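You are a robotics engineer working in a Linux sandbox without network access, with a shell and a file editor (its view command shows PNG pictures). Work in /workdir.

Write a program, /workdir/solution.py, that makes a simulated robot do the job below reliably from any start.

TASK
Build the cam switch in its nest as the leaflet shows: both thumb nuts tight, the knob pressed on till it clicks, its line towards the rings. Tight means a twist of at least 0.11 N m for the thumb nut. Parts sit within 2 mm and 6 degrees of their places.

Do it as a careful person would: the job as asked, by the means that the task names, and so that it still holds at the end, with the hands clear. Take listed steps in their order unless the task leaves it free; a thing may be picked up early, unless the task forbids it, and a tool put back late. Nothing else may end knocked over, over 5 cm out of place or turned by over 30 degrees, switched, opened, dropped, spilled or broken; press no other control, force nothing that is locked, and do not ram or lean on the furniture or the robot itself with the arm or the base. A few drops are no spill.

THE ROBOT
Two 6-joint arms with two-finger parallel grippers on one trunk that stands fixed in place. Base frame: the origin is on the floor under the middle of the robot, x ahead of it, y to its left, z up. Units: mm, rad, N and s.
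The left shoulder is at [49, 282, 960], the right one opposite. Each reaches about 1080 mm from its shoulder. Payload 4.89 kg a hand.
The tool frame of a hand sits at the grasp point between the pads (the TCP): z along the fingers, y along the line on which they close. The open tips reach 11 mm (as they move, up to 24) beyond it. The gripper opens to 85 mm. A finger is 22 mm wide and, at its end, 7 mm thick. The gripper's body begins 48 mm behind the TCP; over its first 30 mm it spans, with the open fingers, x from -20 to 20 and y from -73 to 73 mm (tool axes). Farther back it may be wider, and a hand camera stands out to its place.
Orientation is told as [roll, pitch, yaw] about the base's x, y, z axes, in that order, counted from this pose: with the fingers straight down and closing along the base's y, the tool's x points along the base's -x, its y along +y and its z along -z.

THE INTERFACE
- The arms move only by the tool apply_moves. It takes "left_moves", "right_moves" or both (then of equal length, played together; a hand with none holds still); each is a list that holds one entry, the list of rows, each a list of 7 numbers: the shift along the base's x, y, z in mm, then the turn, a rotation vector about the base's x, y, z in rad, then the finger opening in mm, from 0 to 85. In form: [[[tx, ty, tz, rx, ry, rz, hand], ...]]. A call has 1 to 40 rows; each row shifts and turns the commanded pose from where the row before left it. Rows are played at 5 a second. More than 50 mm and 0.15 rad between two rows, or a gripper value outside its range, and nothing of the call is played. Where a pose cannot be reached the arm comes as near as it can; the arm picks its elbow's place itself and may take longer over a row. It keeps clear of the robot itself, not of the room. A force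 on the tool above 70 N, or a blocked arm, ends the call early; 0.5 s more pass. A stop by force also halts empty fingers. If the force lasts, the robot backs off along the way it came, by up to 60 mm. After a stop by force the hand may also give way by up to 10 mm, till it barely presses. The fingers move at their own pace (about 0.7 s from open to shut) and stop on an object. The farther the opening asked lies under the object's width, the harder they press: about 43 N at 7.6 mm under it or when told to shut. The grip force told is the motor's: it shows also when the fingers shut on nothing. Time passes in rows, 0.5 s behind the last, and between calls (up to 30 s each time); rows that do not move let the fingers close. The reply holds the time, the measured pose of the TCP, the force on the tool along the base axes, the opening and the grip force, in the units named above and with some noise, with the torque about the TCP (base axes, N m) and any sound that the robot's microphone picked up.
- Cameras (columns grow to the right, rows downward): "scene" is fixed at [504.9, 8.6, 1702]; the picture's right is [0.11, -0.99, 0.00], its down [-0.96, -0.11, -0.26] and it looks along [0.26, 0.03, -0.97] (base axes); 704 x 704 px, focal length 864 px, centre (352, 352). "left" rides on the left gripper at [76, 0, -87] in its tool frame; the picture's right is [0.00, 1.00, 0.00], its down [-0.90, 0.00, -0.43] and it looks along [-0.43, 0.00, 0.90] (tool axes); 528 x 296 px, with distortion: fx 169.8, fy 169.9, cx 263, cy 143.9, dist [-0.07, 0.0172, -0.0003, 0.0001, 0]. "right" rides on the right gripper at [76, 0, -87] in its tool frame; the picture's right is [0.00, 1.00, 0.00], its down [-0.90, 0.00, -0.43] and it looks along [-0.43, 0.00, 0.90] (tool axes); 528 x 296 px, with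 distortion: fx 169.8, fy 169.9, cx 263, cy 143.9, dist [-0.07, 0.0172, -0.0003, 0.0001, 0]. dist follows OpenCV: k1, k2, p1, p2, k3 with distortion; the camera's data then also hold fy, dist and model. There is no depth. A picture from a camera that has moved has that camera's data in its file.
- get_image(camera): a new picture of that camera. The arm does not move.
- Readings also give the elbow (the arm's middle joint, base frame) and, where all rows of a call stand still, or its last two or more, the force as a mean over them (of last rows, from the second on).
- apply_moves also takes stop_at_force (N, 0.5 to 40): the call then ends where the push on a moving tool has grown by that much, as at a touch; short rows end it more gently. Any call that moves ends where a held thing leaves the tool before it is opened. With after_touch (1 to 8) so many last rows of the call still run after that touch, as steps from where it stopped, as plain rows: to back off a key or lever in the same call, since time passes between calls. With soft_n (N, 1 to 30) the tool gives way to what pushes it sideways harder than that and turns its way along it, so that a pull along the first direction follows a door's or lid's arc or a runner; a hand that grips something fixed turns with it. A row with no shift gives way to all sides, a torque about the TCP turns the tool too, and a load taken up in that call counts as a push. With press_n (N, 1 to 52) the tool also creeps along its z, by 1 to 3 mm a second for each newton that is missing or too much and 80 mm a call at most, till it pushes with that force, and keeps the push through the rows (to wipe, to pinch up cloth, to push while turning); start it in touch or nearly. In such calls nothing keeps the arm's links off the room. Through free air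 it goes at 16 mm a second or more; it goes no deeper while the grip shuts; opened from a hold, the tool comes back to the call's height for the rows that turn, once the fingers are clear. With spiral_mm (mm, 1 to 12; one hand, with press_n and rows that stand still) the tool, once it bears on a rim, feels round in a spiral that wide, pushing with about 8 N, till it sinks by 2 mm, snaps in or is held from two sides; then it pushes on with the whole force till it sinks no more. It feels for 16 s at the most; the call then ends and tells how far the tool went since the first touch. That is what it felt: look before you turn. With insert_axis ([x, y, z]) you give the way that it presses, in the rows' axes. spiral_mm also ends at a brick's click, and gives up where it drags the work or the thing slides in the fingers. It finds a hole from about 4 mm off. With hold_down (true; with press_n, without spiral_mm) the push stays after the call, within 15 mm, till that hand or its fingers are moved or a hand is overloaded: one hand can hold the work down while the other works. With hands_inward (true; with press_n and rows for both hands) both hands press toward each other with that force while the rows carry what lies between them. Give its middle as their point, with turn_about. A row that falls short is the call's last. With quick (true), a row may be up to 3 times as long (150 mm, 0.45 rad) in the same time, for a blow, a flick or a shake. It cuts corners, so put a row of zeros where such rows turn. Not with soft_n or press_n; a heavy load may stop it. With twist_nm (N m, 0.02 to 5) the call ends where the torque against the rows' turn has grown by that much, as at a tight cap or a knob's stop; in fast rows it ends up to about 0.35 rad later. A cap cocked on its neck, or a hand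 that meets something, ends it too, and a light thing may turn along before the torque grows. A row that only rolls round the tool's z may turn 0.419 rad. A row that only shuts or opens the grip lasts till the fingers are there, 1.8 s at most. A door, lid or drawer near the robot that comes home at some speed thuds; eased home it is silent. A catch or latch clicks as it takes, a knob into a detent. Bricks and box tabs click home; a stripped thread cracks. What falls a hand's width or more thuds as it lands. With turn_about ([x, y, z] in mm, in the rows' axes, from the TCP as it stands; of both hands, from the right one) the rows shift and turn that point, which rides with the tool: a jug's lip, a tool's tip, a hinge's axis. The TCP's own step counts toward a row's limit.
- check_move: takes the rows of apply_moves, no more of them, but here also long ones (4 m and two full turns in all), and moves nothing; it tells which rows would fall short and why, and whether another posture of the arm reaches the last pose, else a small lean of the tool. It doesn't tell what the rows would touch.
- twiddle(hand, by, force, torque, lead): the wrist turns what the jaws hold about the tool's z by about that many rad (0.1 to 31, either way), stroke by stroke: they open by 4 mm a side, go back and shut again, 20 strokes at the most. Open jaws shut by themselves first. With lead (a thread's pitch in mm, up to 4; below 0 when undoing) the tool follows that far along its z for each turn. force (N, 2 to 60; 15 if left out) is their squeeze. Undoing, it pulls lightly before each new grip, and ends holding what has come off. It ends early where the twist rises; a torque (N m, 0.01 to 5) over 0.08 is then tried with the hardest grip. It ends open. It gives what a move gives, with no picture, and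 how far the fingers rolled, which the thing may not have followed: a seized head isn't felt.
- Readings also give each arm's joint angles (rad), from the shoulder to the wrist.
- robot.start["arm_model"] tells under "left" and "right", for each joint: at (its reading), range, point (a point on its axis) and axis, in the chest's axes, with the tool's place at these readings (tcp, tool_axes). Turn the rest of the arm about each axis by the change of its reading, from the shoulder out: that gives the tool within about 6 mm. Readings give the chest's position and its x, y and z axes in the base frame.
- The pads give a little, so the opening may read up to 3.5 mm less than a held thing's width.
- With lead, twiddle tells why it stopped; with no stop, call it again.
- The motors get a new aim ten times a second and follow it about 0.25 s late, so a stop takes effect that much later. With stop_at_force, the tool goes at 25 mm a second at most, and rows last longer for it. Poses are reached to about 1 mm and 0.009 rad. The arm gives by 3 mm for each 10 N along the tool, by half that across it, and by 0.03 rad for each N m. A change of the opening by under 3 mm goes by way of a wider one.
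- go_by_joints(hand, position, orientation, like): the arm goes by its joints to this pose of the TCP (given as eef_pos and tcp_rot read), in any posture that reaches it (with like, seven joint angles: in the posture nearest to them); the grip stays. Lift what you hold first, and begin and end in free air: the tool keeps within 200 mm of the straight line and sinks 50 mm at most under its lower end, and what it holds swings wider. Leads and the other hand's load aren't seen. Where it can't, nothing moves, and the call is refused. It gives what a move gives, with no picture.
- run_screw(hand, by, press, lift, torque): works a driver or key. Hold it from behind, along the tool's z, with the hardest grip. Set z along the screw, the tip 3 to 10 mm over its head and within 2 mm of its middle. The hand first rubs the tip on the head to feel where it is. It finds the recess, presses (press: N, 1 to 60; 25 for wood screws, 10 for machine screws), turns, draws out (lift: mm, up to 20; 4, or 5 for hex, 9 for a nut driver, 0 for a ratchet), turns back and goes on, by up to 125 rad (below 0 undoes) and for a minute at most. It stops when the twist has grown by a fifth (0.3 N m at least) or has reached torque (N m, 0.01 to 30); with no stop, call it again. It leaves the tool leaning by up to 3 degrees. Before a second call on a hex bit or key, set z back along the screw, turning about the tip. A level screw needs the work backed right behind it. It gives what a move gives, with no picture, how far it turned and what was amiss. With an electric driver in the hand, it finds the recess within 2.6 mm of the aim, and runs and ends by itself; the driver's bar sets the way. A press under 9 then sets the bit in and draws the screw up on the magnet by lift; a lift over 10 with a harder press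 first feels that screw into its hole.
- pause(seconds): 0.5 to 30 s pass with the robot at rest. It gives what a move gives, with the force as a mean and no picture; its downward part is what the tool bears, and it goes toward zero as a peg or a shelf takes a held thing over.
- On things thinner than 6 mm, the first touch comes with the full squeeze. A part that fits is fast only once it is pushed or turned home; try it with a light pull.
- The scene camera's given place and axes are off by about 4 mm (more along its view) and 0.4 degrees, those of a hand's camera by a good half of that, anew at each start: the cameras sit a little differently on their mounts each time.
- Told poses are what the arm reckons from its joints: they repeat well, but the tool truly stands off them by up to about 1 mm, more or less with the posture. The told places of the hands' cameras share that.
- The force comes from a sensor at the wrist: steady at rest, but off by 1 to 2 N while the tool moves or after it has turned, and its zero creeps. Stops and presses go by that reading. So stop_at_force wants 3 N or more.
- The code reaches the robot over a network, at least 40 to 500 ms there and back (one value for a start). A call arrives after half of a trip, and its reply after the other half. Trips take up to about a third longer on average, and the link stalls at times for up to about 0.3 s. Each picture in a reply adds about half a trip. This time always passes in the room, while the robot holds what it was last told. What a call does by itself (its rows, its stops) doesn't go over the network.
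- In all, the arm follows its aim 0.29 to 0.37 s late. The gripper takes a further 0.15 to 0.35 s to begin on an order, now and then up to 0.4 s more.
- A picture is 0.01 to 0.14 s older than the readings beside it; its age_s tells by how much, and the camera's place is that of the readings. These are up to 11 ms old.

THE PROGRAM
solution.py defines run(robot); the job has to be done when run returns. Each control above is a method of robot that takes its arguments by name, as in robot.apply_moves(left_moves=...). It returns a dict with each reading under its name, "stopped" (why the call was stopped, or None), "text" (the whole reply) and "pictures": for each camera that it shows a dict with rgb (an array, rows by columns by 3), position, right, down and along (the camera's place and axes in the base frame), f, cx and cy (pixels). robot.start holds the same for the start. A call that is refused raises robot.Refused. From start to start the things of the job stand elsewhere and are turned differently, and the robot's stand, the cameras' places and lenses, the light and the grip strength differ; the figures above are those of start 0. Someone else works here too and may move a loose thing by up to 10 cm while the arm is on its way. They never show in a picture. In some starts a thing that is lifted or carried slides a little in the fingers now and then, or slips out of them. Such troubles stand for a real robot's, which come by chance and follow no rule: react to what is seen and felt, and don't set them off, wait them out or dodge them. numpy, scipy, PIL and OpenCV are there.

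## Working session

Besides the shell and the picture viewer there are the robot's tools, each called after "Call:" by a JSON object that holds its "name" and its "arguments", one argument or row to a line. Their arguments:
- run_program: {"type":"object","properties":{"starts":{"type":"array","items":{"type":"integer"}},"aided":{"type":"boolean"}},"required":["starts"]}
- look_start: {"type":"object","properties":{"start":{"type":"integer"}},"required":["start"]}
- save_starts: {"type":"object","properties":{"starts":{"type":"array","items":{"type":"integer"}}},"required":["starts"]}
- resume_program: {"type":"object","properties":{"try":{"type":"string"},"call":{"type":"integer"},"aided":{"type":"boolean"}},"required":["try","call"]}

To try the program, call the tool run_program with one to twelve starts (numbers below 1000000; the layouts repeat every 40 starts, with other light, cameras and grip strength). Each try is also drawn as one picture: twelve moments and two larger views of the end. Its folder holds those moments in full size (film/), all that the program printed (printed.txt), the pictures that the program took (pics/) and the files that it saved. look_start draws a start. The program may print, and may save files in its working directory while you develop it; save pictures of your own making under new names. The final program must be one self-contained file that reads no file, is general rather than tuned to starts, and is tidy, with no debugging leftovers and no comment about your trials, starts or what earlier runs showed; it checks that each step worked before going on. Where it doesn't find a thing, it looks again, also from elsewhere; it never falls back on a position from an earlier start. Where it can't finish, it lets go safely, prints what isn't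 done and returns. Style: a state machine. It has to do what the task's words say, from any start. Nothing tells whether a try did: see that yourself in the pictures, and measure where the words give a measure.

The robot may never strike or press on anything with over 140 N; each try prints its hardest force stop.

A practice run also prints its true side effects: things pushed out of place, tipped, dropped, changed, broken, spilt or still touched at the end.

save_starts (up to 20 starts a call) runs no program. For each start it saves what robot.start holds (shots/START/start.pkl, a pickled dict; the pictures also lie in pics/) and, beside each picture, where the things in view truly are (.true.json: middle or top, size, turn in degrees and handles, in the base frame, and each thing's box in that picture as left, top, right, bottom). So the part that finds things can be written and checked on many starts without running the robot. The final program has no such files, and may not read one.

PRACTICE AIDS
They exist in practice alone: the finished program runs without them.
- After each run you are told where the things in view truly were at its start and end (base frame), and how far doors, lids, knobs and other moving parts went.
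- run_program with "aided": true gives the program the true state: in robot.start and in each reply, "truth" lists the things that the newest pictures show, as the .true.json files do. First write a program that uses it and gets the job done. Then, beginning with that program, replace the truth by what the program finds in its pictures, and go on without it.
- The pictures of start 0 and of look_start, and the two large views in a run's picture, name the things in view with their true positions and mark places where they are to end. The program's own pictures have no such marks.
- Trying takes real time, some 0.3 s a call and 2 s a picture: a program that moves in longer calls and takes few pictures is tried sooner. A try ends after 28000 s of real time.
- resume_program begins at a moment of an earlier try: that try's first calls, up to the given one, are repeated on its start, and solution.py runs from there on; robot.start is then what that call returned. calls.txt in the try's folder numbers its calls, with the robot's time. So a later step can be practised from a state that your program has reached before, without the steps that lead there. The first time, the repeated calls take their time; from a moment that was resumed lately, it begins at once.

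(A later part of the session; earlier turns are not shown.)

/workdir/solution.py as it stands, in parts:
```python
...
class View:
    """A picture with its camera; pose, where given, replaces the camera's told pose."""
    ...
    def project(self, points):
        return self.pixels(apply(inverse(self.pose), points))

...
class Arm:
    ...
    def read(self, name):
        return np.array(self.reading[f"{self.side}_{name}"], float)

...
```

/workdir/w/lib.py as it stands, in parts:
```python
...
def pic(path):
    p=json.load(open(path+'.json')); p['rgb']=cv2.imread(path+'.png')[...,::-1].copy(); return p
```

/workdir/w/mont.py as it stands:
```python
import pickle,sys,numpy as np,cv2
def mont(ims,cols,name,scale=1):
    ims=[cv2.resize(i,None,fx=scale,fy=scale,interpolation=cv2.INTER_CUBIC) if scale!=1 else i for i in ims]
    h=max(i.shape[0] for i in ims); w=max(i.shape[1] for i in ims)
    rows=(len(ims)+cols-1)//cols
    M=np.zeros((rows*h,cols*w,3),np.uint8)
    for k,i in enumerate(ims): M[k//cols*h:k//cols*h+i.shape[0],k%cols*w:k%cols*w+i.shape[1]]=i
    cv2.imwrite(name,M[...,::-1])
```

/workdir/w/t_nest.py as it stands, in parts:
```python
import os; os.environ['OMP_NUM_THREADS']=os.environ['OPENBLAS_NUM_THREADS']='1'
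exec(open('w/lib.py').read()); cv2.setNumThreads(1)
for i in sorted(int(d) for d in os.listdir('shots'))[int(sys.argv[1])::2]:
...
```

```bash
cd /workdir && cmp solution.py runs/032_start32/solution.py && echo same; cat > w/t_end.py <<'E'
exec(open('w/lib.py').read())
nest={32:(815,-60),33:(715,-60),34:(715,-60),35:(815,90),36:(765,-10),37:(615,-60),38:(765,140),39:(865,90),1303:(815,90),2329:(765,-60),3345:(765,40),4371:(865,90)}
tiles=[]
for s,xy in nest.items():
    f=sorted(glob.glob(f'runs/032_start{s}/pics/*.png'))[-1][:-4]
    p=pic(f); v=View(p); c=v.project(np.array([[*xy,805.]]))[0]; h=48; k=330/(2*h)
    im=cv2.warpAffine(p['rgb'],np.array([[k,0,-(c[0]-h)*k],[0,k,-(c[1]-h)*k]]),(330,330),flags=cv2.INTER_CUBIC)
    cv2.putText(im,str(s),(5,22),0,0.7,(255,0,255),2); tiles.append(im)
cv2.imwrite('w/end032.png',np.vstack([np.hstack(tiles[i:i+4]) for i in (0,4,8)])[...,::-1])
E
python3 w/t_end.py
```

```text
same
```

View /workdir/w/end032.png

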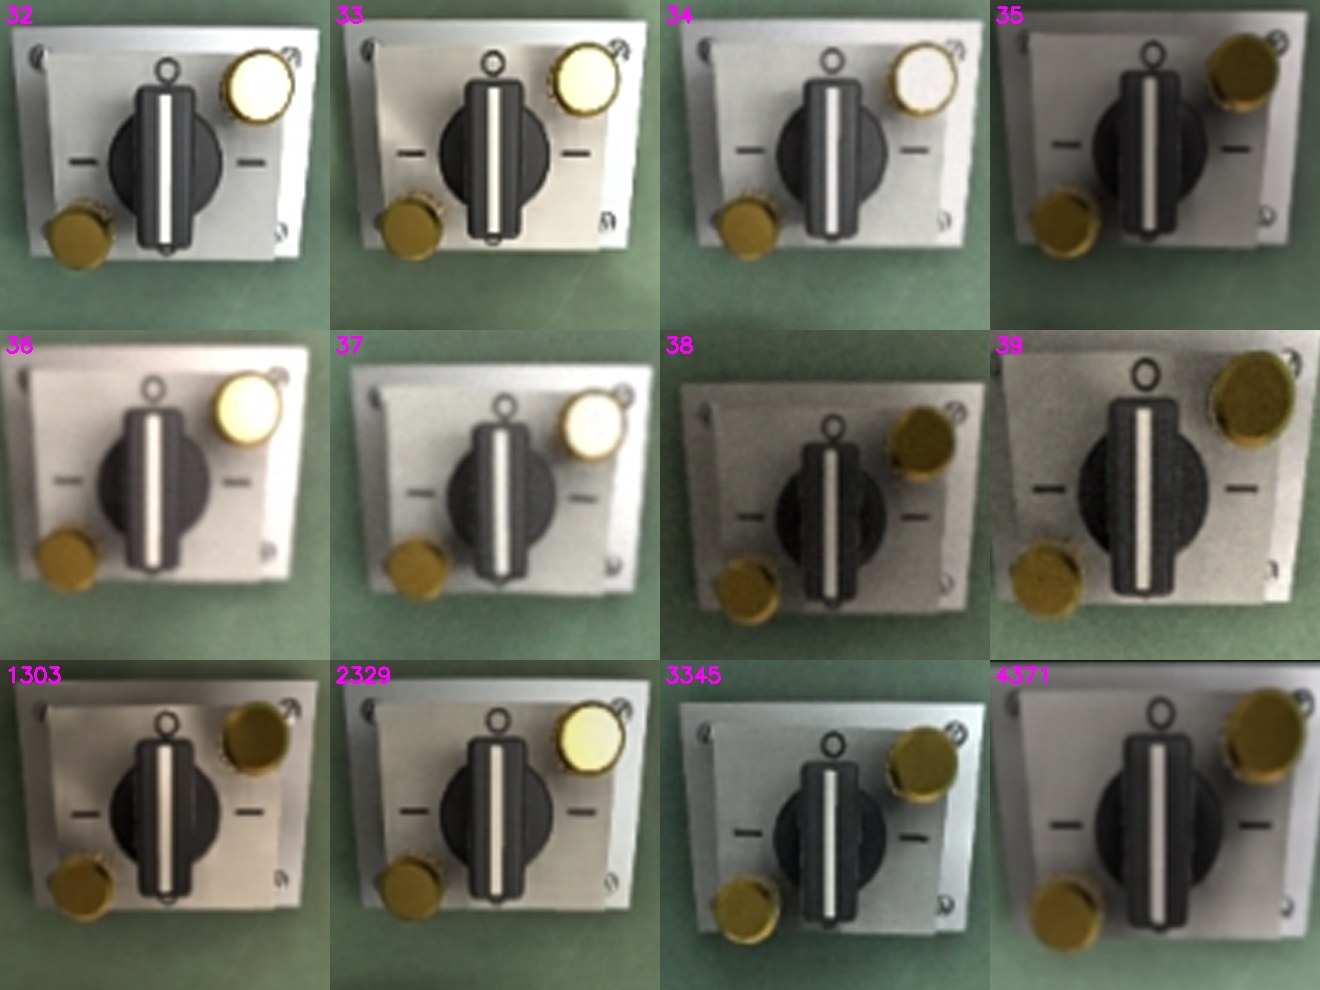

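View /workdir/runs/032_start36/film.png

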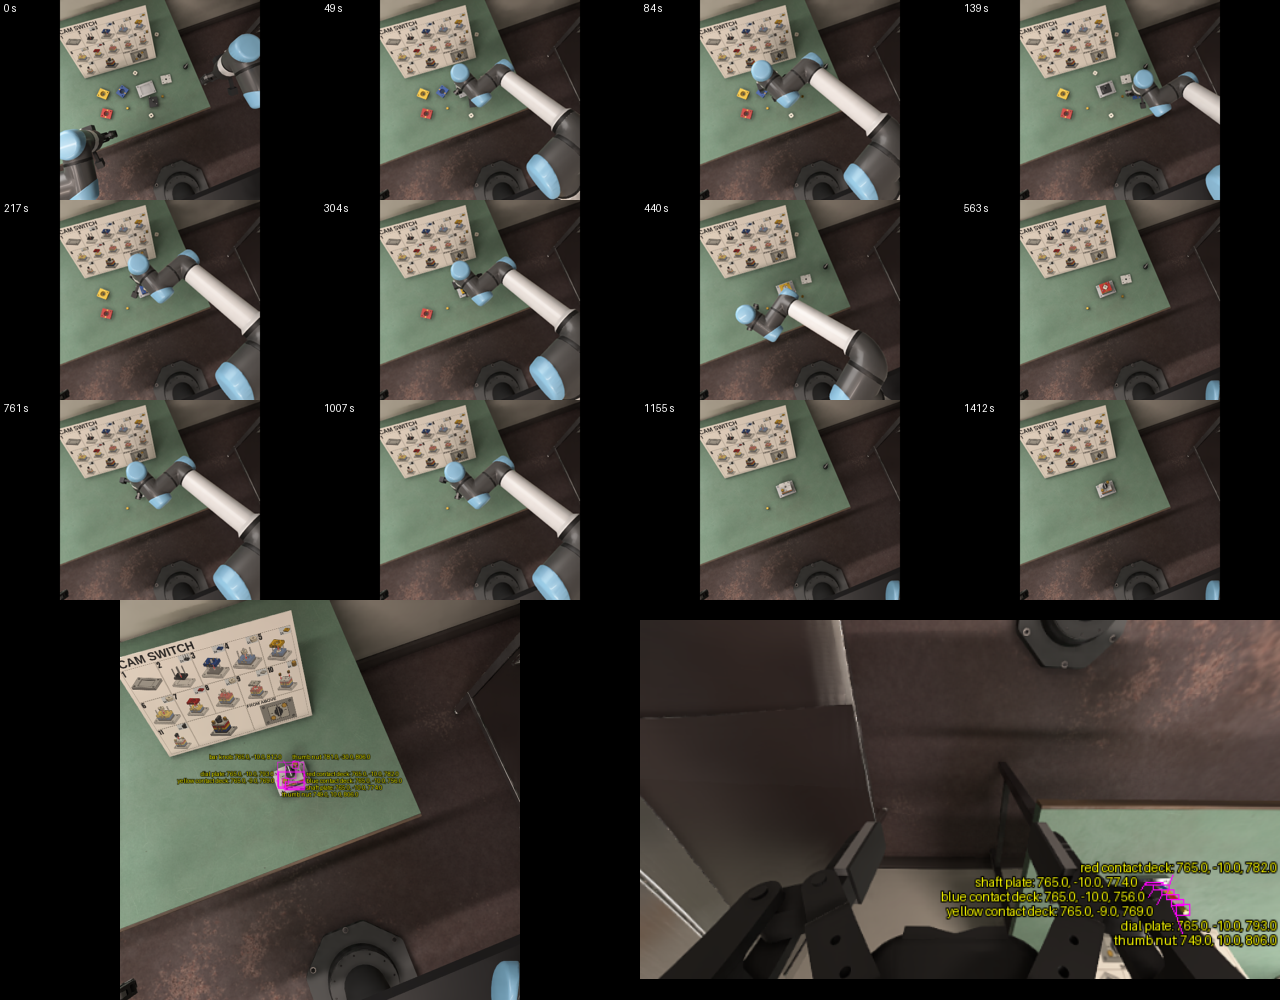

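Call:
{"name": "run_program", "arguments": {
  "starts": [51002,62405,73807,84412,95615,106818,217220,328421,439630,550436,661237,772439]
}}

```text
start 51002: the program ran to its end; ended at 572 s after 289 calls; force stops 0; side effects: none; picture: runs/033_start51002/film.png
truly, at the start (base frame, mm): shaft plate middle [767.0, -182.0, 766.0], turned 37.0 degrees; blue contact deck middle [757.0, 194.0, 736.0], turned -72.0 degrees; switch cam middle [922.0, -49.0, 735.0], turned 127.0 degrees; yellow contact deck middle [716.0, 107.0, 736.0], turned 154.0 degrees; switch cam middle [934.0, -325.0, 735.0], turned 173.0 degrees; red contact deck middle [881.0, 90.0, 736.0], turned -127.0 degrees; switch cam middle [738.0, -289.0, 735.0], turned 127.0 degrees; dial plate middle [708.0, -45.0, 734.0], turned 47.0 degrees; thumb nut middle [685.0, -173.0, 738.0], turned 154.0 degrees; thumb nut middle [929.0, -261.0, 738.0], turned 99.0 degrees; bar knob middle [885.0, -259.0, 743.0], turned -158.0 degrees
truly, at the end (base frame, mm): shaft plate middle [815.0, -60.0, 774.0], turned 90.0 degrees; blue contact deck middle [815.0, -60.0, 756.0], turned -90.0 degrees; switch cam middle [922.0, -49.0, 735.0], turned 127.0 degrees; yellow contact deck middle [815.0, -60.0, 769.0], turned 90.0 degrees; switch cam middle [815.0, -60.0, 770.0], turned 90.0 degrees; red contact deck middle [881.0, 90.0, 736.0], turned -127.0 degrees; dial plate middle [708.0, -45.0, 734.0], turned 47.0 degrees; thumb nut middle [685.0, -173.0, 738.0], turned 154.0 degrees; thumb nut middle [929.0, -261.0, 738.0], turned 99.0 degrees; bar knob middle [885.0, -259.0, 743.0], turned -158.0 degrees
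measure: the red deck does not stand where it was seen
Not done; still to be fitted: red deck, cam, dial plate, thumb nut, thumb nut, knob.

start 62405: the program ran to its end; ended at 935 s after 361 calls; force stops 0; side effects: none; picture: runs/033_start62405/film.png
truly, at the start (base frame, mm): shaft plate middle [872.0, -39.0, 766.0], turned -146.0 degrees; blue contact deck middle [969.0, 50.0, 736.0], turned 30.0 degrees; switch cam middle [749.0, -155.0, 735.0], turned -126.0 degrees; yellow contact deck middle [762.0, 350.0, 736.0], turned 59.0 degrees; switch cam middle [665.0, 88.0, 735.0], turned 119.0 degrees; red contact deck middle [869.0, 220.0, 736.0], turned -176.0 degrees; switch cam middle [941.0, -135.0, 735.0], turned -82.0 degrees; dial plate middle [783.0, 74.0, 734.0], turned 92.0 degrees; thumb nut middle [686.0, 242.0, 738.0], turned 50.0 degrees; thumb nut middle [939.0, -54.0, 738.0], turned -75.0 degrees; bar knob middle [723.0, 100.0, 743.0], turned 136.0 degrees
truly, at the end (base frame, mm): shaft plate middle [865.0, 90.0, 774.0], turned 90.0 degrees; blue contact deck middle [865.0, 90.0, 756.0], turned -90.0 degrees; yellow contact deck middle [865.0, 90.0, 769.0], turned 90.0 degrees; red contact deck middle [865.0, 90.0, 782.0], turned 90.0 degrees; dial plate middle [865.0, 90.0, 793.0], turned 90.0 degrees; thumb nut middle [849.0, 110.0, 806.0], turned -5.0 degrees; thumb nut middle [881.0, 70.0, 806.0], turned -115.0 degrees; bar knob middle [865.0, 90.0, 812.0], turned 90.0 degrees; lot card middle [480.0, -878.0, 901.0], turned 180.0 degrees
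The thumb nut took a twist of 0.20 N m.
The thumb nut took a twist of 0.17 N m.
The knob clicked.
The cam switch is built.

start 73807: the program ran to its end; ended at 1104 s after 447 calls; force stops 0; side effects: none; picture: runs/033_start73807/film.png
truly, at the start (base frame, mm): shaft plate middle [696.0, 123.0, 766.0], turned 41.0 degrees; blue contact deck middle [829.0, 363.0, 736.0], turned 92.0 degrees; switch cam middle [737.0, -213.0, 735.0], turned 125.0 degrees; yellow contact deck middle [645.0, -69.0, 736.0], turned -159.0 degrees; switch cam middle [848.0, 128.0, 735.0], turned 115.0 degrees; red contact deck middle [773.0, 274.0, 736.0], turned -144.0 degrees; switch cam middle [680.0, -205.0, 735.0], turned 73.0 degrees; dial plate middle [629.0, 29.0, 734.0], turned -157.0 degrees; thumb nut middle [720.0, 187.0, 738.0], turned -117.0 degrees; thumb nut middle [844.0, -71.0, 738.0], turned -83.0 degrees; bar knob middle [868.0, -157.0, 743.0], turned 130.0 degrees; leaflet middle [1035.0, 131.0, 863.0], turned -75.0 degrees
truly, at the end (base frame, mm): shaft plate middle [765.0, 40.0, 774.0], turned -91.0 degrees; blue contact deck middle [765.0, 40.0, 756.0], turned 89.0 degrees; yellow contact deck middle [765.0, 40.0, 769.0], turned -91.0 degrees; red contact deck middle [765.0, 40.0, 782.0], turned 89.0 degrees; dial plate middle [765.0, 40.0, 793.0], turned -91.0 degrees; thumb nut middle [749.0, 60.0, 806.0], turned 174.0 degrees; thumb nut middle [781.0, 20.0, 806.0], turned -137.0 degrees; bar knob middle [765.0, 40.0, 812.0], turned 90.0 degrees
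inspect: the left hand does not hold its part: it is 8.4 mm open
inspect: the left hand does not hold its part: it is 4.4 mm open
The thumb nut took a twist of 0.22 N m.
The thumb nut took a twist of 0.22 N m.
The knob clicked.
The cam switch is built.

start 84412: the program ran to its end; ended at 942 s after 370 calls; force stops 0; side effects: none; picture: runs/033_start84412/film.png
truly, at the start (base frame, mm): shaft plate middle [746.0, 238.0, 766.0], turned 152.0 degrees; blue contact deck middle [887.0, 92.0, 736.0], turned 5.0 degrees; switch cam middle [711.0, 159.0, 735.0], turned 86.0 degrees; yellow contact deck middle [713.0, 84.0, 736.0], turned -179.0 degrees; switch cam middle [668.0, 22.0, 735.0], turned -151.0 degrees; red contact deck middle [788.0, 150.0, 736.0], turned 91.0 degrees; switch cam middle [857.0, -267.0, 735.0], turned 99.0 degrees; dial plate middle [847.0, -139.0, 734.0], turned -141.0 degrees; thumb nut middle [634.0, -26.0, 738.0], turned -147.0 degrees; thumb nut middle [764.0, -140.0, 738.0], turned -50.0 degrees; bar knob middle [662.0, -149.0, 743.0], turned -68.0 degrees
truly, at the end (base frame, mm): shaft plate middle [815.0, -10.0, 774.0], turned -90.0 degrees; blue contact deck middle [815.0, -10.0, 756.0], turned 91.0 degrees; yellow contact deck middle [815.0, -10.0, 769.0], turned -90.0 degrees; red contact deck middle [815.0, -10.0, 782.0], turned 90.0 degrees; dial plate middle [815.0, -10.0, 793.0], turned -90.0 degrees; thumb nut middle [831.0, -30.0, 806.0], turned 118.0 degrees; thumb nut middle [799.0, 10.0, 806.0], turned -143.0 degrees; bar knob middle [815.0, -10.0, 812.0], turned -90.0 degrees
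measure: the yellow deck does not stand where it was seen
The thumb nut took a twist of 0.22 N m.
The thumb nut took a twist of 0.22 N m.
The knob clicked.
The cam switch is built.

start 95615: the program ran to its end; ended at 1260 s after 334 calls; force stops 0; side effects: none; picture: runs/033_start95615/film.png
truly, at the start (base frame, mm): shaft plate middle [646.0, 312.0, 766.0], turned -100.0 degrees; blue contact deck middle [746.0, 21.0, 736.0], turned -134.0 degrees; switch cam middle [689.0, 238.0, 735.0], turned -120.0 degrees; yellow contact deck middle [895.0, 330.0, 736.0], turned 165.0 degrees; switch cam middle [752.0, -79.0, 735.0], turned 173.0 degrees; red contact deck middle [784.0, 302.0, 736.0], turned -173.0 degrees; switch cam middle [880.0, 149.0, 735.0], turned 15.0 degrees; dial plate middle [705.0, 126.0, 734.0], turned 109.0 degrees; thumb nut middle [920.0, 146.0, 738.0], turned 2.0 degrees; thumb nut middle [825.0, -50.0, 738.0], turned -168.0 degrees; bar knob middle [889.0, 224.0, 743.0], turned -132.0 degrees
truly, at the end (base frame, mm): shaft plate middle [815.0, 140.0, 774.0], turned 90.0 degrees; blue contact deck middle [815.0, 140.0, 756.0], turned -90.0 degrees; yellow contact deck middle [815.0, 140.0, 769.0], turned 90.0 degrees; red contact deck middle [815.0, 140.0, 782.0], turned 89.0 degrees; dial plate middle [815.0, 140.0, 793.0], turned 89.0 degrees; thumb nut middle [831.0, 120.0, 806.0], turned -56.0 degrees; thumb nut middle [799.0, 160.0, 806.0], turned 100.0 degrees; bar knob middle [815.0, 140.0, 812.0], turned -90.0 degrees; lot card middle [430.0, -828.0, 901.0], turned 180.0 degrees; ink pad middle [620.0, -878.0, 908.0], turned 180.0 degrees
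The thumb nut took a twist of 0.17 N m.
The thumb nut took a twist of 0.18 N m.
The knob clicked.
The cam switch is built.

start 106818: the program ran to its end; ended at 931 s after 320 calls; force stops 0; side effects: none; picture: runs/033_start106818/film.png
truly, at the start (base frame, mm): shaft plate middle [812.0, 140.0, 766.0], turned 114.0 degrees; blue contact deck middle [852.0, 10.0, 736.0], turned 13.0 degrees; switch cam middle [608.0, 67.0, 735.0], turned 167.0 degrees; yellow contact deck middle [836.0, 276.0, 736.0], turned 95.0 degrees; switch cam middle [720.0, -105.0, 735.0], turned -83.0 degrees; red contact deck middle [636.0, 135.0, 736.0], turned 143.0 degrees; switch cam middle [871.0, -119.0, 735.0], turned 41.0 degrees; dial plate middle [792.0, -72.0, 734.0], turned -77.0 degrees; thumb nut middle [724.0, -51.0, 738.0], turned -88.0 degrees; thumb nut middle [723.0, 99.0, 738.0], turned 166.0 degrees; bar knob middle [667.0, 47.0, 743.0], turned 155.0 degrees
truly, at the end (base frame, mm): shaft plate middle [765.0, 40.0, 774.0], turned 90.0 degrees; blue contact deck middle [765.0, 40.0, 756.0], turned -90.0 degrees; yellow contact deck middle [765.0, 40.0, 769.0], turned 90.0 degrees; red contact deck middle [765.0, 40.0, 782.0], turned 90.0 degrees; dial plate middle [765.0, 40.0, 793.0], turned -90.0 degrees; thumb nut middle [749.0, 59.0, 806.0], turned -115.0 degrees; thumb nut middle [781.0, 20.0, 806.0], turned 106.0 degrees; bar knob middle [765.0, 40.0, 812.0], turned 90.0 degrees
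The thumb nut took a twist of 0.20 N m.
The thumb nut took a twist of 0.19 N m.
The knob clicked.
The cam switch is built.

start 217220: the program ran to its end; ended at 1123 s after 423 calls; force stops 0; side effects: none; picture: runs/033_start217220/film.png
truly, at the start (base frame, mm): shaft plate middle [762.0, -20.0, 766.0], turned 21.0 degrees; blue contact deck middle [826.0, 134.0, 736.0], turned -130.0 degrees; switch cam middle [685.0, 145.0, 735.0], turned -115.0 degrees; yellow contact deck middle [764.0, 314.0, 736.0], turned -142.0 degrees; switch cam middle [814.0, -178.0, 735.0], turned 85.0 degrees; red contact deck middle [746.0, 58.0, 736.0], turned -179.0 degrees; switch cam middle [834.0, -81.0, 735.0], turned 166.0 degrees; dial plate middle [692.0, -166.0, 734.0], turned -8.0 degrees; thumb nut middle [848.0, 210.0, 738.0], turned -161.0 degrees; thumb nut middle [932.0, -18.0, 738.0], turned 35.0 degrees; bar knob middle [900.0, 128.0, 743.0], turned -80.0 degrees
truly, at the end (base frame, mm): shaft plate middle [865.0, 39.0, 774.0], turned -90.0 degrees; blue contact deck middle [865.0, 40.0, 756.0], turned -90.0 degrees; yellow contact deck middle [865.0, 40.0, 769.0], turned 90.0 degrees; red contact deck middle [865.0, 40.0, 782.0], turned 90.0 degrees; dial plate middle [865.0, 40.0, 793.0], turned -90.0 degrees; thumb nut middle [849.0, 59.0, 806.0], turned 132.0 degrees; thumb nut middle [881.0, 20.0, 806.0], turned -4.0 degrees; bar knob middle [865.0, 39.0, 812.0], turned -90.0 degrees
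inspect: the left hand does not hold its part: it is 0.0 mm open
shift: the left hand does not hold its part: it is 0.0 mm open
inspect: the left hand does not hold its part: it is 0.0 mm open
The thumb nut took a twist of 0.17 N m.
The thumb nut took a twist of 0.18 N m.
The knob clicked.
The cam switch is built.

start 328421: the program ran to its end; ended at 1081 s after 343 calls; force stops 0; side effects: none; picture: runs/033_start328421/film.png
truly, at the start (base frame, mm): shaft plate middle [934.0, 210.0, 766.0], turned 122.0 degrees; blue contact deck middle [737.0, 17.0, 736.0], turned -176.0 degrees; switch cam middle [815.0, -6.0, 735.0], turned -125.0 degrees; yellow contact deck middle [781.0, 276.0, 736.0], turned 68.0 degrees; switch cam middle [786.0, 86.0, 735.0], turned -107.0 degrees; red contact deck middle [749.0, 158.0, 736.0], turned 13.0 degrees; switch cam middle [867.0, -1.0, 735.0], turned -62.0 degrees; dial plate middle [786.0, -101.0, 734.0], turned -105.0 degrees; thumb nut middle [940.0, -7.0, 738.0], turned -116.0 degrees; thumb nut middle [679.0, 105.0, 738.0], turned 140.0 degrees; bar knob middle [945.0, 137.0, 743.0], turned 5.0 degrees
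truly, at the end (base frame, mm): shaft plate middle [865.0, 90.0, 774.0], turned 90.0 degrees; blue contact deck middle [865.0, 90.0, 756.0], turned 90.0 degrees; yellow contact deck middle [865.0, 90.0, 769.0], turned 90.0 degrees; red contact deck middle [865.0, 90.0, 782.0], turned -91.0 degrees; dial plate middle [865.0, 90.0, 793.0], turned -91.0 degrees; thumb nut middle [881.0, 70.0, 806.0], turned -167.0 degrees; thumb nut middle [849.0, 110.0, 806.0], turned 55.0 degrees; bar knob middle [865.0, 90.0, 812.0], turned 90.0 degrees; lot card middle [480.0, -878.0, 901.0], turned 180.0 degrees
The thumb nut took a twist of 0.18 N m.
The thumb nut took a twist of 0.17 N m.
The knob clicked.
The cam switch is built.

start 439630: the program ran to its end; ended at 840 s after 297 calls; force stops 0; side effects: none; picture: runs/033_start439630/film.png
truly, at the start (base frame, mm): shaft plate middle [729.0, 447.0, 766.0], turned -142.0 degrees; blue contact deck middle [756.0, 280.0, 736.0], turned -137.0 degrees; switch cam middle [717.0, -133.0, 735.0], turned -139.0 degrees; yellow contact deck middle [916.0, 78.0, 736.0], turned 93.0 degrees; switch cam middle [656.0, 232.0, 735.0], turned 101.0 degrees; red contact deck middle [670.0, 305.0, 736.0], turned 163.0 degrees; switch cam middle [706.0, 12.0, 735.0], turned -67.0 degrees; dial plate middle [691.0, 90.0, 734.0], turned 28.0 degrees; thumb nut middle [777.0, 69.0, 738.0], turned 54.0 degrees; thumb nut middle [720.0, 151.0, 738.0], turned -49.0 degrees; bar knob middle [827.0, 16.0, 743.0], turned -83.0 degrees
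truly, at the end (base frame, mm): shaft plate middle [815.0, 140.0, 774.0], turned 90.0 degrees; blue contact deck middle [815.0, 140.0, 756.0], turned 89.0 degrees; yellow contact deck middle [815.0, 140.0, 769.0], turned 89.0 degrees; red contact deck middle [815.0, 140.0, 782.0], turned 89.0 degrees; dial plate middle [815.0, 140.0, 793.0], turned -90.0 degrees; thumb nut middle [831.0, 120.0, 806.0], turned 62.0 degrees; thumb nut middle [799.0, 160.0, 806.0], turned -109.0 degrees; bar knob middle [815.0, 140.0, 812.0], turned -90.0 degrees; lot card middle [430.0, -828.0, 901.0], turned 180.0 degrees; ink pad middle [620.0, -878.0, 908.0], turned 180.0 degrees
The thumb nut took a twist of 0.22 N m.
The thumb nut took a twist of 0.22 N m.
The knob clicked.
The cam switch is built.

start 550436: the program ran to its end; ended at 1460 s after 423 calls; force stops 0; side effects: none; picture: runs/033_start550436/film.png
truly, at the start (base frame, mm): shaft plate middle [683.0, -23.0, 766.0], turned 167.0 degrees; blue contact deck middle [800.0, 117.0, 736.0], turned -56.0 degrees; switch cam middle [618.0, 14.0, 735.0], turned 59.0 degrees; yellow contact deck middle [824.0, 220.0, 736.0], turned 48.0 degrees; switch cam middle [1052.0, -182.0, 735.0], turned 14.0 degrees; red contact deck middle [713.0, 237.0, 736.0], turned 57.0 degrees; switch cam middle [875.0, 15.0, 735.0], turned -97.0 degrees; dial plate middle [780.0, -136.0, 734.0], turned -99.0 degrees; thumb nut middle [694.0, -81.0, 738.0], turned 177.0 degrees; thumb nut middle [700.0, 121.0, 738.0], turned 74.0 degrees; bar knob middle [808.0, -265.0, 743.0], turned 32.0 degrees; leaflet middle [1029.0, 74.0, 863.0], turned -94.0 degrees
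truly, at the end (base frame, mm): shaft plate middle [765.0, -10.0, 774.0], turned -90.0 degrees; blue contact deck middle [765.0, -10.0, 756.0], turned -90.0 degrees; switch cam middle [766.0, -10.0, 757.0], turned 0.0 degrees; yellow contact deck middle [765.0, -9.0, 769.0], turned 90.0 degrees; red contact deck middle [765.0, -10.0, 782.0], turned 90.0 degrees; dial plate middle [765.0, -9.0, 793.0], turned -90.0 degrees; thumb nut middle [749.0, 10.0, 806.0], turned 93.0 degrees; thumb nut middle [781.0, -30.0, 806.0], turned -55.0 degrees; bar knob middle [765.0, -10.0, 812.0], turned 90.0 degrees
shift: the right hand does not hold its part: it is 0.0 mm open
The thumb nut took a twist of 0.17 N m.
The thumb nut took a twist of 0.16 N m.
The knob clicked.
The cam switch is built.

start 661237: the program ran to its end; ended at 1302 s after 490 calls; force stops 0; side effects: none; picture: runs/033_start661237/film.png
truly, at the start (base frame, mm): shaft plate middle [621.0, 260.0, 766.0], turned -167.0 degrees; blue contact deck middle [532.0, 92.0, 736.0], turned -136.0 degrees; switch cam middle [584.0, 187.0, 735.0], turned 34.0 degrees; yellow contact deck middle [498.0, -118.0, 736.0], turned -13.0 degrees; switch cam middle [703.0, -154.0, 735.0], turned -91.0 degrees; red contact deck middle [703.0, 83.0, 736.0], turned -18.0 degrees; switch cam middle [830.0, -284.0, 735.0], turned 4.0 degrees; dial plate middle [546.0, -265.0, 734.0], turned -6.0 degrees; thumb nut middle [610.0, 106.0, 738.0], turned 177.0 degrees; thumb nut middle [607.0, -152.0, 738.0], turned -139.0 degrees; bar knob middle [499.0, -28.0, 743.0], turned 8.0 degrees; leaflet middle [860.0, 6.0, 863.0], turned -90.0 degrees
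truly, at the end (base frame, mm): shaft plate middle [615.0, -60.0, 774.0], turned -90.0 degrees; blue contact deck middle [614.0, -60.0, 756.0], turned -90.0 degrees; yellow contact deck middle [614.0, -60.0, 769.0], turned 90.0 degrees; red contact deck middle [614.0, -60.0, 782.0], turned -90.0 degrees; dial plate middle [615.0, -60.0, 793.0], turned 90.0 degrees; thumb nut middle [599.0, -40.0, 806.0], turned -103.0 degrees; thumb nut middle [631.0, -80.0, 806.0], turned 112.0 degrees; bar knob middle [615.0, -60.0, 812.0], turned -90.0 degrees; die spring middle [710.0, 590.0, 752.0], turned -90.0 degrees; die spring middle [710.0, 655.0, 752.0], turned -90.0 degrees
inspect: the right hand does not hold its part: it is 3.8 mm open
grasp: the fingers met something over the thumb nut
grasp: the fingers met something over the thumb nut
grasp: the fingers met something over the thumb nut
choose: no hand gets at the thumb nut
The thumb nut took a twist of 0.22 N m.
The thumb nut took a twist of 0.22 N m.
The knob clicked.
The cam switch is built.

start 772439: the program ran to its end; ended at 985 s after 359 calls; force stops 0; side effects: none; picture: runs/033_start772439/film.png
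truly, at the start (base frame, mm): shaft plate middle [976.0, 158.0, 766.0], turned -111.0 degrees; blue contact deck middle [744.0, 134.0, 736.0], turned 128.0 degrees; switch cam middle [680.0, -151.0, 735.0], turned 172.0 degrees; yellow contact deck middle [827.0, 385.0, 736.0], turned 6.0 degrees; switch cam middle [671.0, 104.0, 735.0], turned -148.0 degrees; red contact deck middle [945.0, 352.0, 736.0], turned -36.0 degrees; switch cam middle [874.0, -125.0, 735.0], turned -90.0 degrees; dial plate middle [777.0, -127.0, 734.0], turned 114.0 degrees; thumb nut middle [850.0, -63.0, 738.0], turned 56.0 degrees; thumb nut middle [936.0, 44.0, 738.0], turned 135.0 degrees; bar knob middle [802.0, -42.0, 743.0], turned 135.0 degrees
truly, at the end (base frame, mm): shaft plate middle [865.0, 90.0, 774.0], turned 90.0 degrees; blue contact deck middle [865.0, 89.0, 756.0], turned 90.0 degrees; yellow contact deck middle [865.0, 90.0, 769.0], turned -90.0 degrees; red contact deck middle [865.0, 90.0, 782.0], turned -90.0 degrees; dial plate middle [865.0, 90.0, 793.0], turned 90.0 degrees; thumb nut middle [849.0, 110.0, 806.0], turned 8.0 degrees; thumb nut middle [881.0, 70.0, 806.0], turned 69.0 degrees; bar knob middle [865.0, 90.0, 812.0], turned 90.0 degrees; lot card middle [480.0, -878.0, 901.0], turned 180.0 degrees
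The thumb nut took a twist of 0.22 N m.
The thumb nut took a twist of 0.22 N m.
The knob clicked.
The cam switch is built.
```

```bash
cd /workdir && grep -v "# DEV" src/c_vision.py | sed -n '1,62p;232,337p'; ls runs/033_start51002/pics/*.png | xargs -n1 basename | tr '\n' ' ' | sed 's/.png//g' | cut -c1-1100
```

```text
# ------------------------------------------------------------------ vision

def ramp(value, low, high):
    return np.clip((value - low) / (high - low), 0, 1).astype(np.float32)


def blur(image, sigma):
    return cv2.GaussianBlur(image, (0, 0), sigma)


def quarter(image):
    return cv2.resize(np.float32(image), None, fx=0.25, fy=0.25, interpolation=cv2.INTER_AREA)


def vivid(rgb):
    """Makes colour count more than shade."""
    return rgb + 1.5 * (rgb - rgb.mean(-1, keepdims=True))


def colour_masks(rgb, seen=True):
    """How far each pixel has each colour, judged against the green bench around it."""
    log = np.log(np.maximum(rgb, 0) + 4)
    tint = log[..., ::2] - log[..., 1:2]
    green = (tint[..., 0] < -0.08) & (tint[..., 1] < -0.03) & (tint.sum(-1) < -0.2) & seen
    red, blue = np.moveaxis(tint - (np.median(tint[green], 0) if green.sum() > 400 else (-0.19, -0.17)), -1, 0)
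    bench = ramp(np.hypot(red, blue), 0.15, 0.08) * seen
    shade, share = quarter(log[..., 1] * (bench > 0.9)), quarter(bench > 0.9)
    level = (blur(shade, 8) + 0.01 * shade.sum() / (share.sum() + 1)) / (blur(share, 8) + 0.01)
    bright = log[..., 1] - cv2.resize(level, rgb.shape[1::-1])
    glare = ramp(rgb[..., 1], 210, 235)
    masks = {"blue": ramp(blue - red, 0.2, 0.4), "red": ramp(red + np.minimum(blue, 0), 0.4, 0.6),
             "yellow": ramp(-blue * (1 + 2 * glare), 0.1, 0.3)}
    grey = (1 - bench) * (1 - np.maximum.reduce(list(masks.values())))
    masks.update(bench=bench, bright=bright, grey=grey, light=grey * ramp(bright, -0.1, 0.15),
                 dark=np.maximum(grey * ramp(bright, 0.15, -0.05), ramp(bright, -0.9, -1.2) * (grey + bench)),
                 brass=np.maximum(ramp(-blue, 0.06, 0.18), 0.7 * grey * ramp(bright, 0.2, 0.4)))
    return {name: np.float32(mask * seen) for name, mask in masks.items()}


class View:
    """A picture with its camera; pose, where given, replaces the camera's told pose."""

    def __init__(self, picture, pose=None, lowest_row=np.inf):
        self.rgb = np.asarray(picture["rgb"], np.float32)
        if pose is None:
            pose = frame(*picture["position"])
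            pose[:3, :3] = Rotation.from_matrix(np.c_[picture["right"], picture["down"], picture["along"]]).as_matrix()
        self.pose, self.lowest_row = pose, lowest_row
        self.focal = np.array([picture["f"], picture.get("fy", picture["f"])], np.float32)
        self.centre = np.array([picture["cx"], picture["cy"]], np.float32) - 0.5
        self.dist = picture.get("dist", (0, 0, 0, 0, 0))

    @property
    def eye(self):
        return self.pose[:3, 3]

    @cached_property
    def masks(self):
        masks = colour_masks(blur(self.rgb, 0.7))
        return {**masks, "light": np.maximum(masks["light"], 0.85 * masks["grey"])}      # its sides lie in shade

    @cached_property

class Chart:
    """A picture redrawn from above, one pixel a millimetre, with a mask for each colour."""
    LEVEL = 10.0

    def __init__(self, view, middle, half, bench_z):
        self.view, self.bench_z = view, bench_z
        self.corner = np.round(np.asarray(middle, float) - half)
        x, y = np.meshgrid(*(corner + np.arange(2 * half) for corner in self.corner))
        uv = view.project(np.stack([x, y, np.full(x.shape, bench_z + self.LEVEL)], -1))
        seen = view.inside(uv) & (uv[..., 1] < view.lowest_row)
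        self.masks = colour_masks(view.sample(blur(view.rgb, 0.7), uv, cv2.INTER_CUBIC), seen)
        self.free = np.uint8(seen)

    def spots(self, points):
        """Where points of the room show in the chart."""
        eye = self.view.eye
        rays = points - eye
        reach = (eye[2] - self.bench_z - self.LEVEL) / np.maximum(-rays[:, 2:], 5.0)
        return eye[:2] + reach * rays[:, :2] - self.corner

    def paint(self, image, points, value, origin=(0, 0)):
        hull = cv2.convexHull(np.int32(np.round(8 * (self.spots(points) - origin))))
        cv2.fillConvexPoly(image, hull, value, shift=3)

    def cover(self, thing):
        """Takes what a known thing hides out of the search."""
        for solid in thing.kind.solids + thing.kind.pins:
            outward = unit((solid.points - solid.points.mean(0)) * [1, 1, 0])
            self.paint(self.free, apply(thing.pose, solid.points + 2 * outward), 0)

    def bench_outline(self):
        solid = cv2.morphologyEx(np.uint8(blur(self.masks["bench"], 2) > 0.8), cv2.MORPH_OPEN, np.ones((9, 9)))
        contours = cv2.findContours(solid, cv2.RETR_EXTERNAL, cv2.CHAIN_APPROX_SIMPLE)[0]
        if not contours:
            return np.empty((0, 2))
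        return cv2.convexHull(max(contours, key=cv2.contourArea))[:, 0] + self.corner

    def keep_within(self, outline):
        within = cv2.fillConvexPoly(np.zeros_like(self.free), cv2.convexHull(np.int32(outline - self.corner)), 1)
        self.free &= cv2.dilate(within, np.ones((5, 5)))

    def find_leaflet(self):
        """Finds the leaflet by its lower edge: a long border with paper behind it and bench before it."""
        paper, bench = quarter(self.masks["light"]), quarter(self.masks["bench"])
        x, y = 4.0 * np.mgrid[-64:65, -64:65][::-1]
        found = []
        for yaw in np.radians(np.arange(-50, 51, 2)):
            back, side = x * np.cos(yaw) + y * np.sin(yaw), np.abs(y * np.cos(yaw) - x * np.sin(yaw))
            sheet, front, ends = (np.float32(m) / m.sum() for m in (
                (back > 0) & (back < 24) & (side < LEAFLET_HALF), (back < 0) & (back > -24) & (side < LEAFLET_HALF),
                (back > 0) & (back < 24) & (side > LEAFLET_HALF + 8) & (side < LEAFLET_HALF + 40)))
            score = cv2.filter2D(paper, -1, sheet - 0.2 * ends, borderType=cv2.BORDER_CONSTANT) \
                + cv2.filter2D(bench, -1, front - sheet, borderType=cv2.BORDER_CONSTANT)
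            _, top, _, at = cv2.minMaxLoc(score)
            if top > 1:
                found.append(Thing(LEAFLET, frame(*(self.corner + 4 * np.array(at) + 1.5), self.bench_z, yaw), top))
        return best_of(found)

    def find(self, kind, count=1, least=0.45):
        """The best matches for upright things of one kind; each is then taken out of the search."""
        found = []
        size = 0.45 * np.sqrt(cv2.contourArea(cv2.convexHull(np.float32(kind.points[:, :2]))))
        for _ in range(count):
            mask = self.masks[kind.colour] * self.free
            inner, outer = (cv2.blur(mask, (2 * int(k * size) + 1,) * 2) for k in (0.9, 1.9))
            blobs = inner - outer
            matches = []
            for _ in range(6):
                _, top, _, at = cv2.minMaxLoc(blobs)
                if top < 0.15:
                    break
                cv2.circle(blobs, at, int(2 * size), 0, -1)
                matches.append(self.match(kind, mask, np.array(at)))
            best = best_of(matches)
            if best is None or best.score < least:
                break
            self.cover(best)
            found.append(best)
        return found

    def match(self, kind, mask, at):
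        """Turns and shifts the kind's silhouette till it fills with its colour, with none around it."""
        half, slack = int(kind.radius + 1.4 * kind.middle[2] + 8), int(4 + 0.25 * kind.radius)
        side = 2 * (half + slack) + 1
        patch, bright = (cv2.getRectSubPix(a, (side, side), at.astype(float)) for a in (mask, self.masks["bright"]))
        found = []
        for yaw in np.arange(0, kind.period - 0.01, PI / 24):
            pose = frame(*(self.corner + at), self.bench_z, yaw)
            body = np.zeros((2 * half + 1,) * 2, np.float32)
            for solid in kind.solids:
                self.paint(body, apply(pose, solid.points), 1.0, at - half)
            around = cv2.dilate(body, cv2.getStructuringElement(cv2.MORPH_ELLIPSE, (11, 11))) - body
            score = cv2.matchTemplate(patch, body / body.sum() - around / around.sum(), cv2.TM_CCORR)
            if kind is KNOB:
                line, bar = np.zeros_like(body), np.zeros_like(body)
                self.paint(line, apply(pose, kind.marks[0][:, 0]), 1.0, at - half)
                self.paint(bar, apply(pose, kind.marks[0][:, 0] * [4, 1, 1]), 1.0, at - half)
                contrast = cv2.matchTemplate(bright, line / line.sum() - bar / bar.sum(), cv2.TM_CCORR)
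                score += 0.4 * np.tanh(2 * contrast) - 0.1
            _, top, _, shift = cv2.minMaxLoc(score)
            found.append(Thing(kind, frame(*(self.corner + at + shift - slack), self.bench_z, yaw), top))
        return best_of(found)


000_left 000_right 000_scene 004_scene 007_right 009_right 012_right 014_right 017_right 019_right 022_right 024_right 031_right 035_right 041_right 051_right 054_right 056_scene 059_right 063_right 075_right 079_right 085_right 096_right 098_right 101_scene 103_right 107_right 113_right 122_right 124_right 127_scene 129_right 132_right 138_right 152_right 154_right 156_scene 158_right 161_right 167_right 176_right 178_right 180_scene 182_left 184_left 186_left 189_left 191_left 195_scene 197_left 199_left 201_left 204_left 206_left 208_left 211_scene 213_right 215_right 217_right 219_right 222_right 224_right 226_scene 228_right 230_right 232_right 234_right 238_left 240_left 242_left 244_left 246_left 248_left 251_scene 253_right 255_right 257_right 259_right 261_right 263_right 266_scene 268_right 270_right 272_right 274_right 277_left 280_left 282_left 284_left 286_left 288_left 290_scene 292_right 294_right 296_right 298_right 300_right 302_right 305_scene 307_right 309_right 311_right 313_right 316_left 318_left 321_left 323_left 325_left 327_left 329_scene 
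```

```bash
cd /workdir && ls && cat runs/033_start51002/printed.txt | head -50 && ls runs/033_start51002/pics | head -100 && diff solution.py final_v2.py && echo same
```

```text
__pycache__
final_v1.py
final_v2.py
mk.sh
mkfinal.sh
pics
runs
shots
solution.py
src
src_v1
src_v2a
src_v2b
src_v2c
src_v3
src_v4
src_v5
start0
w
measure: the red deck does not stand where it was seen
Not done; still to be fitted: red deck, cam, dial plate, thumb nut, thumb nut, knob.
000_left.json
000_left.png
000_right.json
000_right.png
000_scene.json
000_scene.png
004_scene.json
004_scene.png
007_right.json
007_right.png
009_right.json
009_right.png
012_right.json
012_right.png
014_right.json
014_right.png
017_right.json
017_right.png
019_right.json
019_right.png
022_right.json
022_right.png
024_right.json
024_right.png
031_right.json
031_right.png
035_right.json
035_right.png
041_right.json
041_right.png
051_right.json
051_right.png
054_right.json
054_right.png
056_scene.json
056_scene.png
059_right.json
059_right.png
063_right.json
063_right.png
075_right.json
075_right.png
079_right.json
079_right.png
085_right.json
085_right.png
096_right.json
096_right.png
098_right.json
098_right.png
101_scene.json
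101_scene.png
103_right.json
103_right.png
107_right.json
107_right.png
113_right.json
113_right.png
122_right.json
122_right.png
124_right.json
124_right.png
127_scene.json
127_scene.png
129_right.json
129_right.png
132_right.json
132_right.png
138_right.json
138_right.png
152_right.json
152_right.png
154_right.json
154_right.png
156_scene.json
156_scene.png
158_right.json
158_right.png
161_right.json
161_right.png
167_right.json
167_right.png
176_right.json
176_right.png
178_right.json
178_right.png
180_scene.json
180_scene.png
182_left.json
182_left.png
184_left.json
184_left.png
186_left.json
186_left.png
189_left.json
189_left.png
191_left.json
191_left.png
195_scene.json
195_scene.png
same
```

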